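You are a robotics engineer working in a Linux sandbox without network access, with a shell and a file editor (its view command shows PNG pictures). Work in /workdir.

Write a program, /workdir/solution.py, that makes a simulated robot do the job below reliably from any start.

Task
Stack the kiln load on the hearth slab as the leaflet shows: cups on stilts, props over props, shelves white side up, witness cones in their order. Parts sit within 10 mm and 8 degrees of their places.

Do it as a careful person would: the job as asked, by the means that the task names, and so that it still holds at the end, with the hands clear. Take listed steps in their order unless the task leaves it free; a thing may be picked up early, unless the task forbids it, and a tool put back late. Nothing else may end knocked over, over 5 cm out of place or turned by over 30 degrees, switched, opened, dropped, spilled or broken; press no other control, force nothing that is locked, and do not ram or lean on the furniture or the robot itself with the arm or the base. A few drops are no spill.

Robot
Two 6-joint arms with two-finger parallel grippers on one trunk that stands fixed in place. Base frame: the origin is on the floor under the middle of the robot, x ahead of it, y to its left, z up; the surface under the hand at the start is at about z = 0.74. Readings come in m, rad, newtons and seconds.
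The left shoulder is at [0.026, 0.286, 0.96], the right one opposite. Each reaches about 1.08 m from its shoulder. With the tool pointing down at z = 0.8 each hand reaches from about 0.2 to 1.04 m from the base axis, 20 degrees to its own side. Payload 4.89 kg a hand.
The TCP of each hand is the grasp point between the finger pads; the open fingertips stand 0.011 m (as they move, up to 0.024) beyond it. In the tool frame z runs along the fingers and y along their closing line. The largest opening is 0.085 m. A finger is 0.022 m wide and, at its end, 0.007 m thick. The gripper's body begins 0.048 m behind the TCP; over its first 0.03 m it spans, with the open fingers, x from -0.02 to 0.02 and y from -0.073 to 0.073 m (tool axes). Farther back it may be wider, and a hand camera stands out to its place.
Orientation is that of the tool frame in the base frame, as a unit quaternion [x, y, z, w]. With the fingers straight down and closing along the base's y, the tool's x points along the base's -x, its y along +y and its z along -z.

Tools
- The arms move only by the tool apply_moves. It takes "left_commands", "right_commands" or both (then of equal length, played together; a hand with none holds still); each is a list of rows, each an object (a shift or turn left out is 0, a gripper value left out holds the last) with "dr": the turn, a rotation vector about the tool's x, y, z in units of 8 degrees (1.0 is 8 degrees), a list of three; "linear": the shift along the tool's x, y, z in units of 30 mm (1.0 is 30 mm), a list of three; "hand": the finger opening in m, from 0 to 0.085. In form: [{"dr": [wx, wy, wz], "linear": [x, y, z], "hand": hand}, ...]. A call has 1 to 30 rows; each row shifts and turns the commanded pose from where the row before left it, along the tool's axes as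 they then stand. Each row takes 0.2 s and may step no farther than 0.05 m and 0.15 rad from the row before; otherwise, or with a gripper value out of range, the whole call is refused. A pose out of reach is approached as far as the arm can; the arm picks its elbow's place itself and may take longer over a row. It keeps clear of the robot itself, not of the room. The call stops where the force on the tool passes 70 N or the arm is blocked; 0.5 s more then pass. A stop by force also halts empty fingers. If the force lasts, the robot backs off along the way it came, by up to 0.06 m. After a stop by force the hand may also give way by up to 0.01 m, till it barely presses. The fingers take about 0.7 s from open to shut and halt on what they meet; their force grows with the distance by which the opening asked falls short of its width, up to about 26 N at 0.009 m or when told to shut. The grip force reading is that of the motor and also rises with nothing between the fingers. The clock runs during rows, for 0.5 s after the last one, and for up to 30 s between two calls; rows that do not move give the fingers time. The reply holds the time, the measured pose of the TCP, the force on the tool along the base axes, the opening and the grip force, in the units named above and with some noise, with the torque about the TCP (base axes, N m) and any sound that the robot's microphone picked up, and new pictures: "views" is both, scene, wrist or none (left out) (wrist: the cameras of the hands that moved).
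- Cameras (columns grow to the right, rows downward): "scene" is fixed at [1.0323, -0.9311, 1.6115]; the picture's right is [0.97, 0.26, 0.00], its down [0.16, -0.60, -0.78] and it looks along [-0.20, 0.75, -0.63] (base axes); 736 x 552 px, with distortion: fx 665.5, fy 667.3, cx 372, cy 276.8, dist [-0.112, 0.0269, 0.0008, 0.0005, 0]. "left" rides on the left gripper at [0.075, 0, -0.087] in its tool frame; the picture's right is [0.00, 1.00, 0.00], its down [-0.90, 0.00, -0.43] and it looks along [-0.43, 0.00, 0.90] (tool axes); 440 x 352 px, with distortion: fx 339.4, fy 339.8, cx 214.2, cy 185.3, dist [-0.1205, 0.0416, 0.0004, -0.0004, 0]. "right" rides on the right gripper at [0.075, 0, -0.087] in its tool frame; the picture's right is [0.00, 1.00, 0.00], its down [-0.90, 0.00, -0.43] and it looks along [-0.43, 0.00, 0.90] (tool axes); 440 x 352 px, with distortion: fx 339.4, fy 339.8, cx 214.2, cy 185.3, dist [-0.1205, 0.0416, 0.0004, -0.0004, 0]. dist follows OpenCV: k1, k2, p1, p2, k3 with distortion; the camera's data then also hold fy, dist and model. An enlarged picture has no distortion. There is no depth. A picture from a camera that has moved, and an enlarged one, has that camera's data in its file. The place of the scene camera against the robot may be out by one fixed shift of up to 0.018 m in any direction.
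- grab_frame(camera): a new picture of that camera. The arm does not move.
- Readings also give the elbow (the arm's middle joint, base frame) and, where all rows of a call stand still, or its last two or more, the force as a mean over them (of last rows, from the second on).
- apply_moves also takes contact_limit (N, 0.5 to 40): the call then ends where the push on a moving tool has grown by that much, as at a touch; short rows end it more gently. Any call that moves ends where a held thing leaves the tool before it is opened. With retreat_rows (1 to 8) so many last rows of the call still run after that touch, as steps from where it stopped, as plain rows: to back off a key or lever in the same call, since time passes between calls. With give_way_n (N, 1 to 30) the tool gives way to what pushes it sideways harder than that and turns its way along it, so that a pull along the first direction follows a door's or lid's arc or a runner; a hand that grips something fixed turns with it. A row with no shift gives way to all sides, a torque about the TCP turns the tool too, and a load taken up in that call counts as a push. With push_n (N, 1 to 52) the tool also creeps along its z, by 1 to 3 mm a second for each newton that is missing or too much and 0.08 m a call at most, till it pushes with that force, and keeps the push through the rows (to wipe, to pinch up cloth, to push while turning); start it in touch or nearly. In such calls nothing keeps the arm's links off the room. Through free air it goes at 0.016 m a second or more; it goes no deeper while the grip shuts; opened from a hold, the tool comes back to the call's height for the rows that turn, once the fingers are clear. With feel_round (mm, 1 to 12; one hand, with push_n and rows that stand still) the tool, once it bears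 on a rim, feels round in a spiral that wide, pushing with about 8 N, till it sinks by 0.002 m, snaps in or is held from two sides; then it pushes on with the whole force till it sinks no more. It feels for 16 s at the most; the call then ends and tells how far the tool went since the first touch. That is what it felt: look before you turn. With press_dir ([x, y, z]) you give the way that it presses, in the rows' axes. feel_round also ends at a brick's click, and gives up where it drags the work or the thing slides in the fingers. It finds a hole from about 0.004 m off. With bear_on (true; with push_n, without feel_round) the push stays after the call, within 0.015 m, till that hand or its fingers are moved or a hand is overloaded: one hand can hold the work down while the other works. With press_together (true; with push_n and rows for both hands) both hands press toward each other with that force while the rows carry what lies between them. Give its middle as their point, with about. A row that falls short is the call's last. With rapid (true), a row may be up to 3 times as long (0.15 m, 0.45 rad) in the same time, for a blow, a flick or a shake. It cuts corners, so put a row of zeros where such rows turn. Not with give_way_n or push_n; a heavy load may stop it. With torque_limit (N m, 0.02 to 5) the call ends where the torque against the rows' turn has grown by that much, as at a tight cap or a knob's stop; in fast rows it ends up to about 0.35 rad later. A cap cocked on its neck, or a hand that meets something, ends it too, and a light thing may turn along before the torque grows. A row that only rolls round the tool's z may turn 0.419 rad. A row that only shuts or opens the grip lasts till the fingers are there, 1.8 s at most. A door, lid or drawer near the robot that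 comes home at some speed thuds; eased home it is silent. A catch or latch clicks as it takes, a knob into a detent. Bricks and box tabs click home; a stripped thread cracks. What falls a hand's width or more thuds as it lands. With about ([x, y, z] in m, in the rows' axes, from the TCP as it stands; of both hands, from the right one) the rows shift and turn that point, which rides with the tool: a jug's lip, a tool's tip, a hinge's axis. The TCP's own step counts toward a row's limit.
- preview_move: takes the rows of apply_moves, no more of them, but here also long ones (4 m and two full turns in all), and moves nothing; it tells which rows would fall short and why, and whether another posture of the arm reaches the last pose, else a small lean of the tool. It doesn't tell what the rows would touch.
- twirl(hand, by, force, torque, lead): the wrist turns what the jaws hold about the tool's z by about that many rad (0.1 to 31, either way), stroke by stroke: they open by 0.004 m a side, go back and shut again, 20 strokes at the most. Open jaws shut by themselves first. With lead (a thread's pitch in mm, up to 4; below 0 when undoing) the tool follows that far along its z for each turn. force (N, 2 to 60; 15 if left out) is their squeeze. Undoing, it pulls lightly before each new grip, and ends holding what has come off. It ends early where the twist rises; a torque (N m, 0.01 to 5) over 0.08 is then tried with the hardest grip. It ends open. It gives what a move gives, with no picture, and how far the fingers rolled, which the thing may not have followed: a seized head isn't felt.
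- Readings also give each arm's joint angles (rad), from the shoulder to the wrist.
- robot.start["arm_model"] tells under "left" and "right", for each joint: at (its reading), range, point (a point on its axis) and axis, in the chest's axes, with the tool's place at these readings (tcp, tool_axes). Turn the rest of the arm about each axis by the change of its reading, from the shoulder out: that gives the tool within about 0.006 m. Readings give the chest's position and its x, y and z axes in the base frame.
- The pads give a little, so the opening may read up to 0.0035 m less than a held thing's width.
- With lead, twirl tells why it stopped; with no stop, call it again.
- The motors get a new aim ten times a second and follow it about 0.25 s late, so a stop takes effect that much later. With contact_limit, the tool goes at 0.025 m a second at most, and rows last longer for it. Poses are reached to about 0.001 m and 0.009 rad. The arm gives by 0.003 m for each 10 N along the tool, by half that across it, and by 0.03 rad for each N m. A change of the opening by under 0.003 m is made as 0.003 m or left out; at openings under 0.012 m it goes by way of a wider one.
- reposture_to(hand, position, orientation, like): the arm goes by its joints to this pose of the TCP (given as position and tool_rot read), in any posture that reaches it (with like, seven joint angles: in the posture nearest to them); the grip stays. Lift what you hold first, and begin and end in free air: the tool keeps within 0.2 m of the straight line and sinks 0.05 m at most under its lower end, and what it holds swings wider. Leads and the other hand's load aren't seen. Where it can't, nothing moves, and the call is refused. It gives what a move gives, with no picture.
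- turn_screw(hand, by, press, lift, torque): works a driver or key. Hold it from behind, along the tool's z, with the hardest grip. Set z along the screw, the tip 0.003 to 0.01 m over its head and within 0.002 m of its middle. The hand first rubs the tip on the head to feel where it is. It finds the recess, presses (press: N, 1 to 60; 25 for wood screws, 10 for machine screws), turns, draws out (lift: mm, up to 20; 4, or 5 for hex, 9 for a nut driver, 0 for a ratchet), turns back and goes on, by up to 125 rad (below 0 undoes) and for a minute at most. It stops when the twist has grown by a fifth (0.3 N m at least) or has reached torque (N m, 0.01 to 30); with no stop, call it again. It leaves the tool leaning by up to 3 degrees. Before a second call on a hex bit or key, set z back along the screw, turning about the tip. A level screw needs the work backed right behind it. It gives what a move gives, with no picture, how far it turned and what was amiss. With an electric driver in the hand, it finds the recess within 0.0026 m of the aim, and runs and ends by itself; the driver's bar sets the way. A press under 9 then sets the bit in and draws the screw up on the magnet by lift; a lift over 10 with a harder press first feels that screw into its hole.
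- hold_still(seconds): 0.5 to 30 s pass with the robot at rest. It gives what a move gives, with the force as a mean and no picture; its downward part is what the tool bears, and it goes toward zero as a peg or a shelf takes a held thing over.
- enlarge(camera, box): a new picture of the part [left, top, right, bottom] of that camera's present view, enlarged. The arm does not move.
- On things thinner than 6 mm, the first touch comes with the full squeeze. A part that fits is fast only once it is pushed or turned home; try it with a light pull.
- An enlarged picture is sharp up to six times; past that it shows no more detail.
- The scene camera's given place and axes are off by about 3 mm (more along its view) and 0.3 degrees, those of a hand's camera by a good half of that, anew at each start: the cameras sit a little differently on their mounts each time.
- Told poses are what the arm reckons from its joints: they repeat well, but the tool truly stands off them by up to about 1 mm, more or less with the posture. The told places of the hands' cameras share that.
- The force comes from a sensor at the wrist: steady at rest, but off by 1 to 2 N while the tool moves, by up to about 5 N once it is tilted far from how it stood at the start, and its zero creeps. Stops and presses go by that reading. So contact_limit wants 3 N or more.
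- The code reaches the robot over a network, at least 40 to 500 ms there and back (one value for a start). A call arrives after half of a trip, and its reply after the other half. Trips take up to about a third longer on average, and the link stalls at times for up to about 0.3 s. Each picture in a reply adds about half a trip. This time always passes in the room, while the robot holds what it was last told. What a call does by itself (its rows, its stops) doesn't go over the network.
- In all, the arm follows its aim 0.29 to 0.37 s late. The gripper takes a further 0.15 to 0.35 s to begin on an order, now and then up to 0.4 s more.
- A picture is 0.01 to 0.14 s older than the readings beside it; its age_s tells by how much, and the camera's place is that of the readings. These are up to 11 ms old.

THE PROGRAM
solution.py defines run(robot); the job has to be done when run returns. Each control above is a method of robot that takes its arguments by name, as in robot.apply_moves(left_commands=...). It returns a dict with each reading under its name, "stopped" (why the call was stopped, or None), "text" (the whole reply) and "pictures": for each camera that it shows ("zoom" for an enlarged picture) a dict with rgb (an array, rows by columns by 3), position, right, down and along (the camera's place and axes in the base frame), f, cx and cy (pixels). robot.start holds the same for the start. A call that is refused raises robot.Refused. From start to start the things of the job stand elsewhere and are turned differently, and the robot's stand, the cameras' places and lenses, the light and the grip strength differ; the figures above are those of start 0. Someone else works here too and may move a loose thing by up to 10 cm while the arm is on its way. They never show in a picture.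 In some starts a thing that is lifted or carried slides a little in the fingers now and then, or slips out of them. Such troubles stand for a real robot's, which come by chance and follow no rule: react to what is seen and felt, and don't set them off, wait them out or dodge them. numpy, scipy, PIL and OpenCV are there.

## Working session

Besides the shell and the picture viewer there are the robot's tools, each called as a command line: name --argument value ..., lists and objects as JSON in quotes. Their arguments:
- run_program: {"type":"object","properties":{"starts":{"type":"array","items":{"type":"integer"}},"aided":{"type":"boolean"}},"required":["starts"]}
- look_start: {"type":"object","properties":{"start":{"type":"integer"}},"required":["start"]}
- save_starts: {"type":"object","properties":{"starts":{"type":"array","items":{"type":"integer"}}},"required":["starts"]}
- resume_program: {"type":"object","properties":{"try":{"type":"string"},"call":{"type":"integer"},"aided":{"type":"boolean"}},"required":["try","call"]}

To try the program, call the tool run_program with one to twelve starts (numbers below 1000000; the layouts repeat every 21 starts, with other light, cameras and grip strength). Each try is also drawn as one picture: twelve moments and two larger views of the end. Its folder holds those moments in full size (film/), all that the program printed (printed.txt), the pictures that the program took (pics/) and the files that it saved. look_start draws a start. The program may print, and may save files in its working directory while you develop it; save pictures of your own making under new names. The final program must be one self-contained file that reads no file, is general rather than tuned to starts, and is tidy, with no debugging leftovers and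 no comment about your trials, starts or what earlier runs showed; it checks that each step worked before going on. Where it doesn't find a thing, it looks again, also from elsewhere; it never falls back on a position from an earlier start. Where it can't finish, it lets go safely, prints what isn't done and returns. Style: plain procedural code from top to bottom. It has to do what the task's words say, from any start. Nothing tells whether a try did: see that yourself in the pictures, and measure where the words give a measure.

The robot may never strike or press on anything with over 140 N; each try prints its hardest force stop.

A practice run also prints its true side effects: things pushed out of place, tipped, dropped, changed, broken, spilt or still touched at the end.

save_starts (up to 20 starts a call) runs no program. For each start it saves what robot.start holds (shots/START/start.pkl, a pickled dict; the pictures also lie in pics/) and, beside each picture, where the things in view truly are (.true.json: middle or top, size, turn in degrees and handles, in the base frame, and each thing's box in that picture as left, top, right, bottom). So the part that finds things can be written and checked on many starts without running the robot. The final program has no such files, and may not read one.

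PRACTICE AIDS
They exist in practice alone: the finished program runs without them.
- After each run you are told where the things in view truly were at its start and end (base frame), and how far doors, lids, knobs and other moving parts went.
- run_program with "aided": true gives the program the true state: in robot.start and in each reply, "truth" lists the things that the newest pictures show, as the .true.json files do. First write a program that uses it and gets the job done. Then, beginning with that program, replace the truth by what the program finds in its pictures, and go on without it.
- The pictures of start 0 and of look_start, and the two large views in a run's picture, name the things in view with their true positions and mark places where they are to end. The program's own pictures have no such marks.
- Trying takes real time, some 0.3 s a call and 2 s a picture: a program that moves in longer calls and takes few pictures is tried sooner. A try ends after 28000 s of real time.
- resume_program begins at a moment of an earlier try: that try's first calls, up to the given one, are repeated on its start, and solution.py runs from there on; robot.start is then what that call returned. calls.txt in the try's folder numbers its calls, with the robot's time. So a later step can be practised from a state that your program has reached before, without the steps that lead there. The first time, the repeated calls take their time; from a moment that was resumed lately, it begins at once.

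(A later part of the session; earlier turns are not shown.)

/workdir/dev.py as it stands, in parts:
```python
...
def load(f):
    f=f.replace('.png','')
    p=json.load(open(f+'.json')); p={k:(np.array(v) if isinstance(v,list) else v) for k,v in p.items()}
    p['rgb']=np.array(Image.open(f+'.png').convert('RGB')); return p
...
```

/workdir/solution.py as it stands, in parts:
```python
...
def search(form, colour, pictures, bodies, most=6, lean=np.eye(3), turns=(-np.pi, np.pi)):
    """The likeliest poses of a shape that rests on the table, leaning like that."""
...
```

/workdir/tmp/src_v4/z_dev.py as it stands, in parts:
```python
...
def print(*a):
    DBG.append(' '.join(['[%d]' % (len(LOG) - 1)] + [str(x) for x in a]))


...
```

View /workdir/runs/061_start406/film.png

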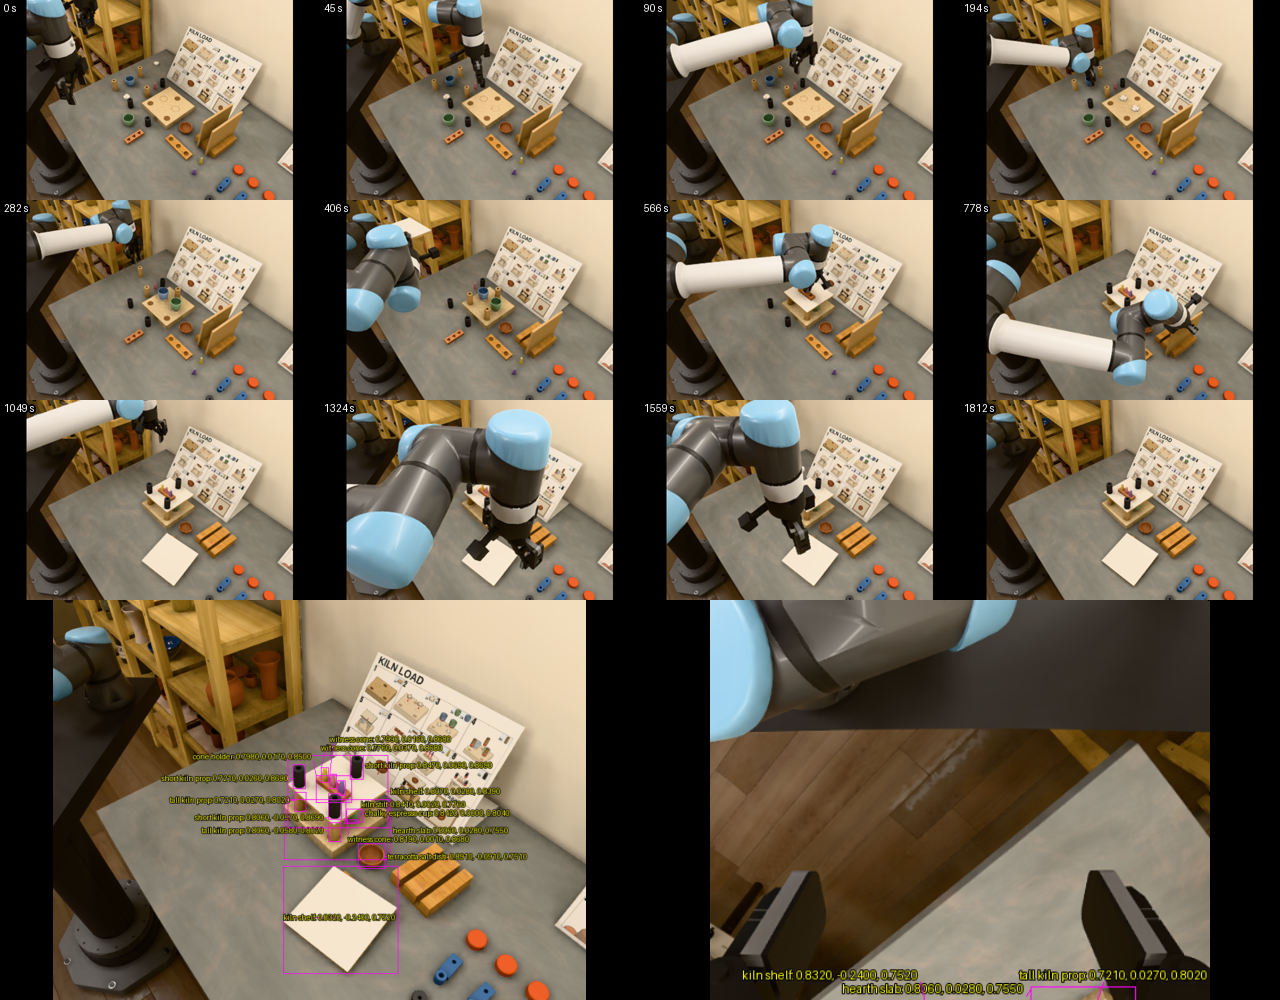

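View /workdir/tmp/m.png

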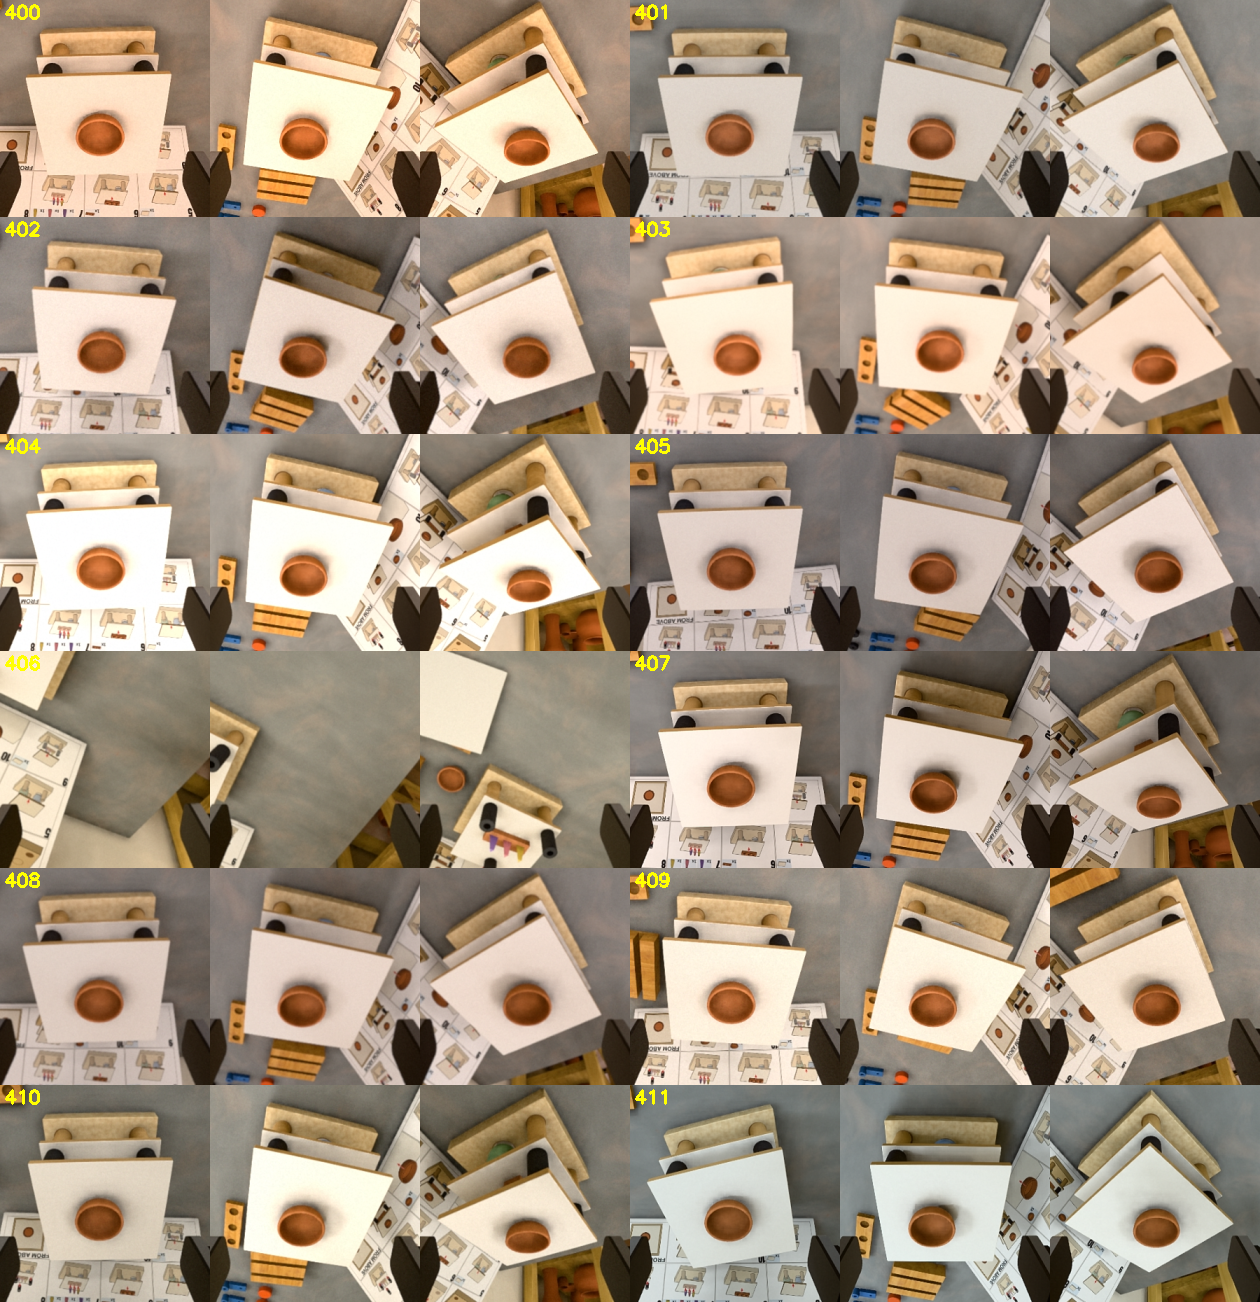

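View /workdir/tmp/m2.png

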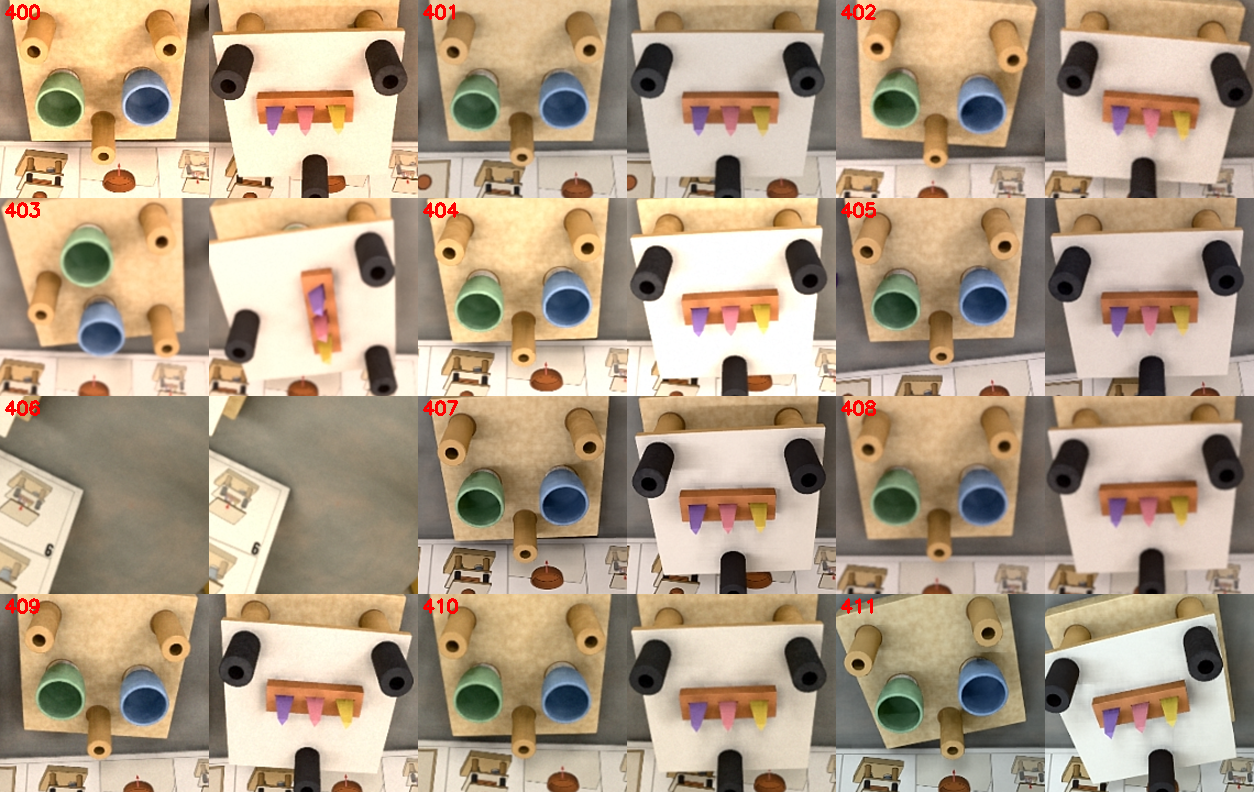

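```bash
cd /workdir; cat meas.py | head -30; python3 meas.py <<E
400|808 70 -44|T 723 68 802;S 723 68 869;T 809 -14 802;S 810 -15 869;st 844 46 776 -45;cup 844 46 804;s1 808 69 839 -134;s2 807 70 898 -134;h 803 58 850 -44;c 804 56 868 -164;c 820 39 868 76;d 801 64 914
401|806 29 -45|S 721 28 869;T 720 28 802;T 805 -55 802;S 806 -55 869;st 843 4 776 75;cup 845 3 804;s1 806 29 839 -135;s2 805 30 898 -135;h 796 22 850 -45;c 797 20 868 -165;c 816 1 868 -165;d 799 22 914
402|778 62 -50|T 771 -23 802;S 771 -23 869;T 694 70 802;S 692 70 869;s1 778 62 839 -140;s2 779 61 898 -140;h 767 54 850 -51;c 765 55 868 69;c 787 35 868 -50;d 771 56 914
403|802 42 -127|T 717 31 802;S 790 126 869;T 850 6 802;S 850 5 869;T 789 126 802;S 719 29 869;st 781 3 776 -7;st 835 72 776 -127;cup 782 3 804;s1 802 42 839 -127;s2 801 42 898 -127;h 791 48 850 -127;c 809 68 868 -127;c 792 50 868 -9;c 776 28 868 -7
404|816 66 -43|T 820 -19 802;S 820 -19 869;T 732 63 802;S 730 63 869;st 854 43 776 81;cup 855 44 804;s1 816 66 839 -132;s2 815 66 898 -132;h 808 57 850 -41;c 806 59 868 79;c 826 41 868 79;d 809 58 914
405|780 3 -43|T 694 0 802;S 783 -81 869;T 821 49 802;S 695 0 869;T 783 -82 802;st 816 -20 776 77;cup 751 39 804;st 752 38 776 -166;cup 818 -20 804;s1 779 4 839 -133;s2 777 4 898 -133;h 770 -4 850 -44;c 772 -2 868 -44;c 792 -21 868 -44;d 772 -3 914
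407|815 66 -43|T 730 63 802;S 818 -20 869;S 731 62 869;T 820 -20 802;st 853 41 776 -42;cup 852 40 804;s1 814 67 839 -132;s2 815 66 898 -132;h 810 55 850 -43;c 811 57 868 -43;c 830 35 868 -162;d 809 57 914
408|775 64 -43|T 777 -19 802;S 777 -21 869;T 690 62 802;S 689 61 869;st 811 40 776 -162;cup 810 40 804;s1 774 64 839 -133;s2 774 63 898 -133;h 763 53 850 -43;c 764 55 868 -43;c 783 33 868 -163;d 767 56 914
409|796 33 -50|T 789 -51 802;S 789 -51 869;T 710 40 802;T 841 73 802;S 711 40 869;st 829 6 776 69;cup 828 6 804;s1 796 33 839 -140;s2 797 33 898 -140;h 783 25 850 -50;c 784 23 868 -170;c 801 3 868 -170;d 788 28 914
410|820 41 -44|T 733 39 802;S 735 40 869;T 821 -44 802;S 823 -44 869;st 856 15 776 -162;cup 856 14 804;s1 819 40 839 -133;s2 819 41 898 -133;h 813 32 850 -43;c 811 32 868 76;c 833 12 868 -164;d 814 32 914
411|795 59 -31|S 713 39 869;T 711 38 802;S 815 -23 869;T 814 -23 802;cup 760 88 804;s1 797 59 839 -121;s2 796 59 898 -120;h 790 48 850 -32;c 792 46 868 -152;c 814 32 868 -153;d 789 51 914
E
python3 - <<'E'
import glob,os,json,numpy as np
from PIL import Image,ImageDraw
F=sorted(glob.glob('/workdir/runs/061_start400/pics/*.png'))
print(len(F)); 
for f in F[85:150]:
    j=json.load(open(f[:-4]+'.json')); print(os.path.basename(f)[:-4], np.round(j['position'],2).tolist(),end=' | ')
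E
```

```text
import sys,numpy as np
# lines: start | slab x y yaw | kind x y z [yaw]; ...   (mm, degrees; kinds T S st cup sh h c d)
P=[(0,60.5),(-60,-60),(60,-60)];ST=[(-43.5,7.5),(43.5,7.5)]
G={'T':(P,802,0),'S':(P,869,0),'st':(ST,776,120),'cup':(ST,804,0),'s1':([(0,0)],839,90),'s2':([(0,0)],898,90),'h':([(0,-11.5)],850,360),'c':([(x,-11.5) for x in(-27,0,27)],868,120),'d':([(0,-10)],914,0)}
for l in sys.stdin:
    if not l.strip(): continue
    s,slab,rest=l.split('|'); x,y,a=map(float,slab.split()); c,n=np.cos(np.radians(a)),np.sin(np.radians(a)); worst=(0,''); wa=(0,''); N=0
    for it in rest.split(';'):
        k,*v=it.split(); v=list(map(float,v)); d=np.array([c*(v[0]-x)+n*(v[1]-y),-n*(v[0]-x)+c*(v[1]-y)]); spots,z,per=G[k]; N+=1
        e=np.hypot(min(np.linalg.norm(d-p) for p in spots),v[2]-z); worst=max(worst,(round(float(e),1),k))
        if per: wa=max(wa,(abs((v[3]-a+per/2)%per-per/2),k))
    print(s,N,'parts in view; worst',worst,'mm',wa,'deg')
400 12 parts in view; worst (7.0, 'c') mm (1.0, 'st') deg
401 12 parts in view; worst (3.0, 'cup') mm (0.0, 'st') deg
402 10 parts in view; worst (4.2, 'c') mm (1.0, 'h') deg
403 15 parts in view; worst (2.5, 'c') mm (2.0, 'c') deg
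404 12 parts in view; worst (3.0, 'cup') mm (4.0, 'st') deg
405 15 parts in view; worst (3.4, 'c') mm (3.0, 'st') deg
407 12 parts in view; worst (5.2, 'c') mm (1.0, 'st') deg
408 12 parts in view; worst (5.7, 'c') mm (1.0, 'st') deg
409 13 parts in view; worst (4.2, 'h') mm (1.0, 'st') deg
410 12 parts in view; worst (2.5, 'c') mm (2.0, 'st') deg
411 11 parts in view; worst (4.3, 'c') mm (2.0, 'c') deg
137
219_right [0.84, 0.03, 1.02] | 220_zoom [0.84, 0.03, 1.02] | 225_right [0.64, -0.37, 0.92] | 230_right [0.65, -0.36, 0.93] | 231_zoom [0.65, -0.36, 0.93] | 232_right [0.65, -0.36, 0.94] | 234_zoom [0.65, -0.36, 0.94] | 235_right [0.64, -0.36, 0.92] | 239_right [0.84, 0.03, 1.06] | 240_right [0.84, 0.03, 1.02] | 241_zoom [0.84, 0.03, 1.02] | 245_zoom [0.84, 0.02, 0.99] | 250_right [0.84, 0.04, 1.04] | 251_zoom [0.84, 0.04, 1.04] | 252_zoom [0.84, 0.04, 1.04] | 253_right [0.72, -0.12, 0.94] | 254_zoom [0.72, -0.12, 0.94] | 255_right [0.73, -0.12, 0.92] | 259_right [0.86, 0.01, 1.06] | 260_right [0.86, 0.01, 1.02] | 261_zoom [0.86, 0.01, 1.02] | 265_zoom [0.86, 0.01, 0.99] | 270_right [0.85, 0.01, 1.04] | 271_zoom [0.85, 0.01, 1.04] | 272_zoom [0.85, 0.01, 1.04] | 273_right [0.37, 0.26, 0.9] | 274_right [0.38, 0.25, 0.88] | 278_right [0.74, 0.12, 0.99] | 284_right [0.72, 0.12, 0.99] | 285_right [0.64, 0.23, 0.87] | 286_right [0.65, 0.24, 0.85] | 290_right [0.64, -0.02, 0.96] | 295_right [0.62, -0.04, 0.96] | 297_right [0.58, 0.21, 0.9] | 298_right [0.58, 0.21, 0.88] | 302_right [0.76, 0.08, 0.99] | 307_right [0.75, 0.1, 0.99] | 308_right [0.67, -0.07, 1.14] | 310_right [0.64, 0.17, 1.14] | 311_right [0.87, -0.17, 1.1] | 313_right [1.0, -0.18, 1.07] | 314_right [1.01, -0.17, 1.05] | 323_left [0.61, 0.13, 1.22] | 328_right [0.61, -0.07, 0.9] | 329_left [0.61, 0.13, 1.22] |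 333_right [0.94, -0.03, 0.94] | 334_right [0.94, -0.02, 0.92] | 339_right [0.82, 0.09, 1.07] | 344_right [0.8, 0.07, 1.1] | 345_right [0.67, -0.07, 1.14] | 346_right [0.64, 0.17, 1.14] | 347_right [0.87, -0.17, 1.1] | 
```

```bash
cd /workdir; python3 - <<'E'
import glob,os,json,numpy as np
from PIL import Image,ImageDraw
F=sorted(glob.glob('/workdir/runs/061_start400/pics/*.png'))
F=[f for f in F if 183<=int(os.path.basename(f)[:3])<=241][-24:]
W=Image.new('RGB',(6*220,4*176))
for i,f in enumerate(F):
    im=Image.open(f).convert('RGB').resize((220,176)); ImageDraw.Draw(im).text((3,3),os.path.basename(f)[:-4],fill=(255,0,0)); W.paste(im,(220*(i%6),176*(i//6)))
W.save('/workdir/tmp/m.png')
E
```

```text
(no output)
```

View /workdir/tmp/m.png

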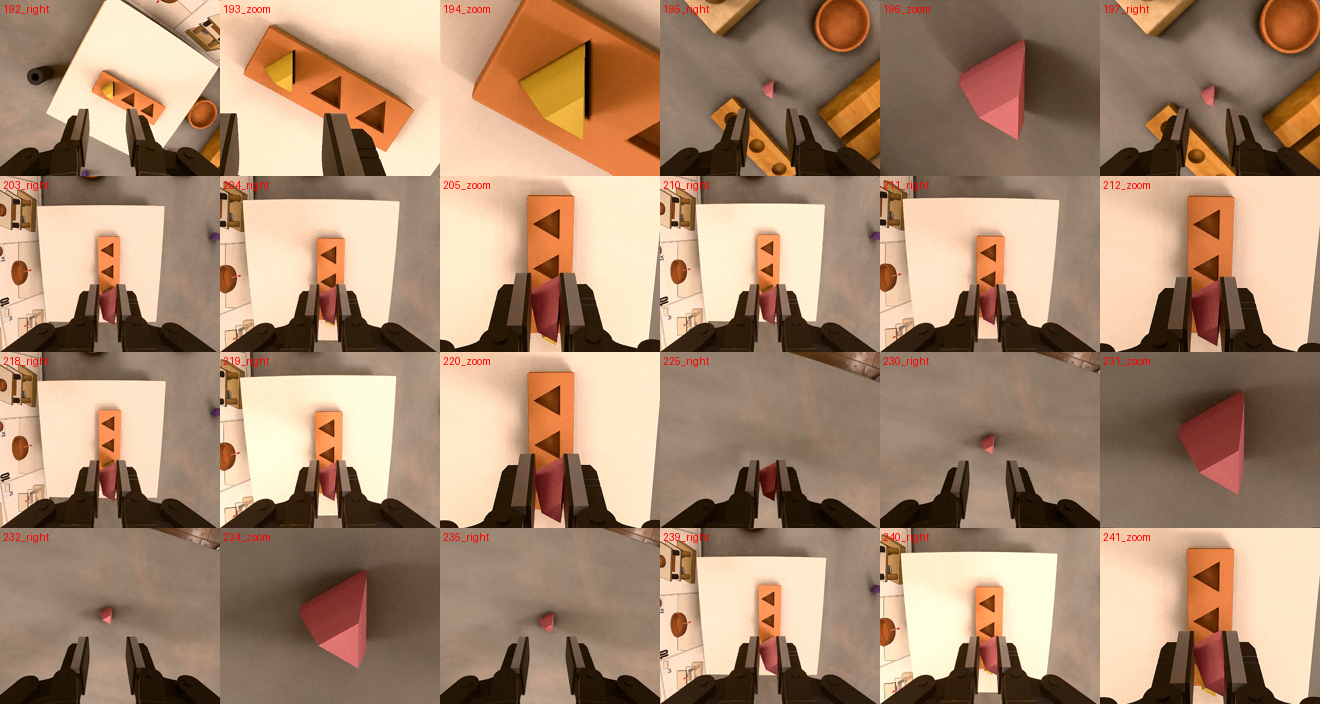

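```bash
cd /workdir; cmp solution.py tmp/final_v4.py && echo same; python3 - <<'E'
import ast,re,collections
s=open('solution.py').read(); t=ast.parse(s)
loads=collections.Counter(n.id for n in ast.walk(t) if isinstance(n,ast.Name) and isinstance(n.ctx,ast.Load))
tops=[n.name for n in t.body if isinstance(n,ast.FunctionDef)]+[x.id for n in t.body if isinstance(n,ast.Assign) for g in n.targets for x in ast.walk(g) if isinstance(x,ast.Name)]
tops+=[a.asname or a.name for n in t.body if isinstance(n,(ast.Import,ast.ImportFrom)) for a in n.names]
print('unused:',[n for n in tops if not loads[n]]); print('classes:',[n.name for n in ast.walk(t) if isinstance(n,ast.ClassDef)])
print([l for l in s.split('\n') if re.search(r'\bopen\(|pickle|truth|#D|traceback|\.save\(|imwrite',l)]); print(len(s.split('\n')),'lines')
E
```

```text
same
unused: ['run']
classes: []
[]
2138 lines
```

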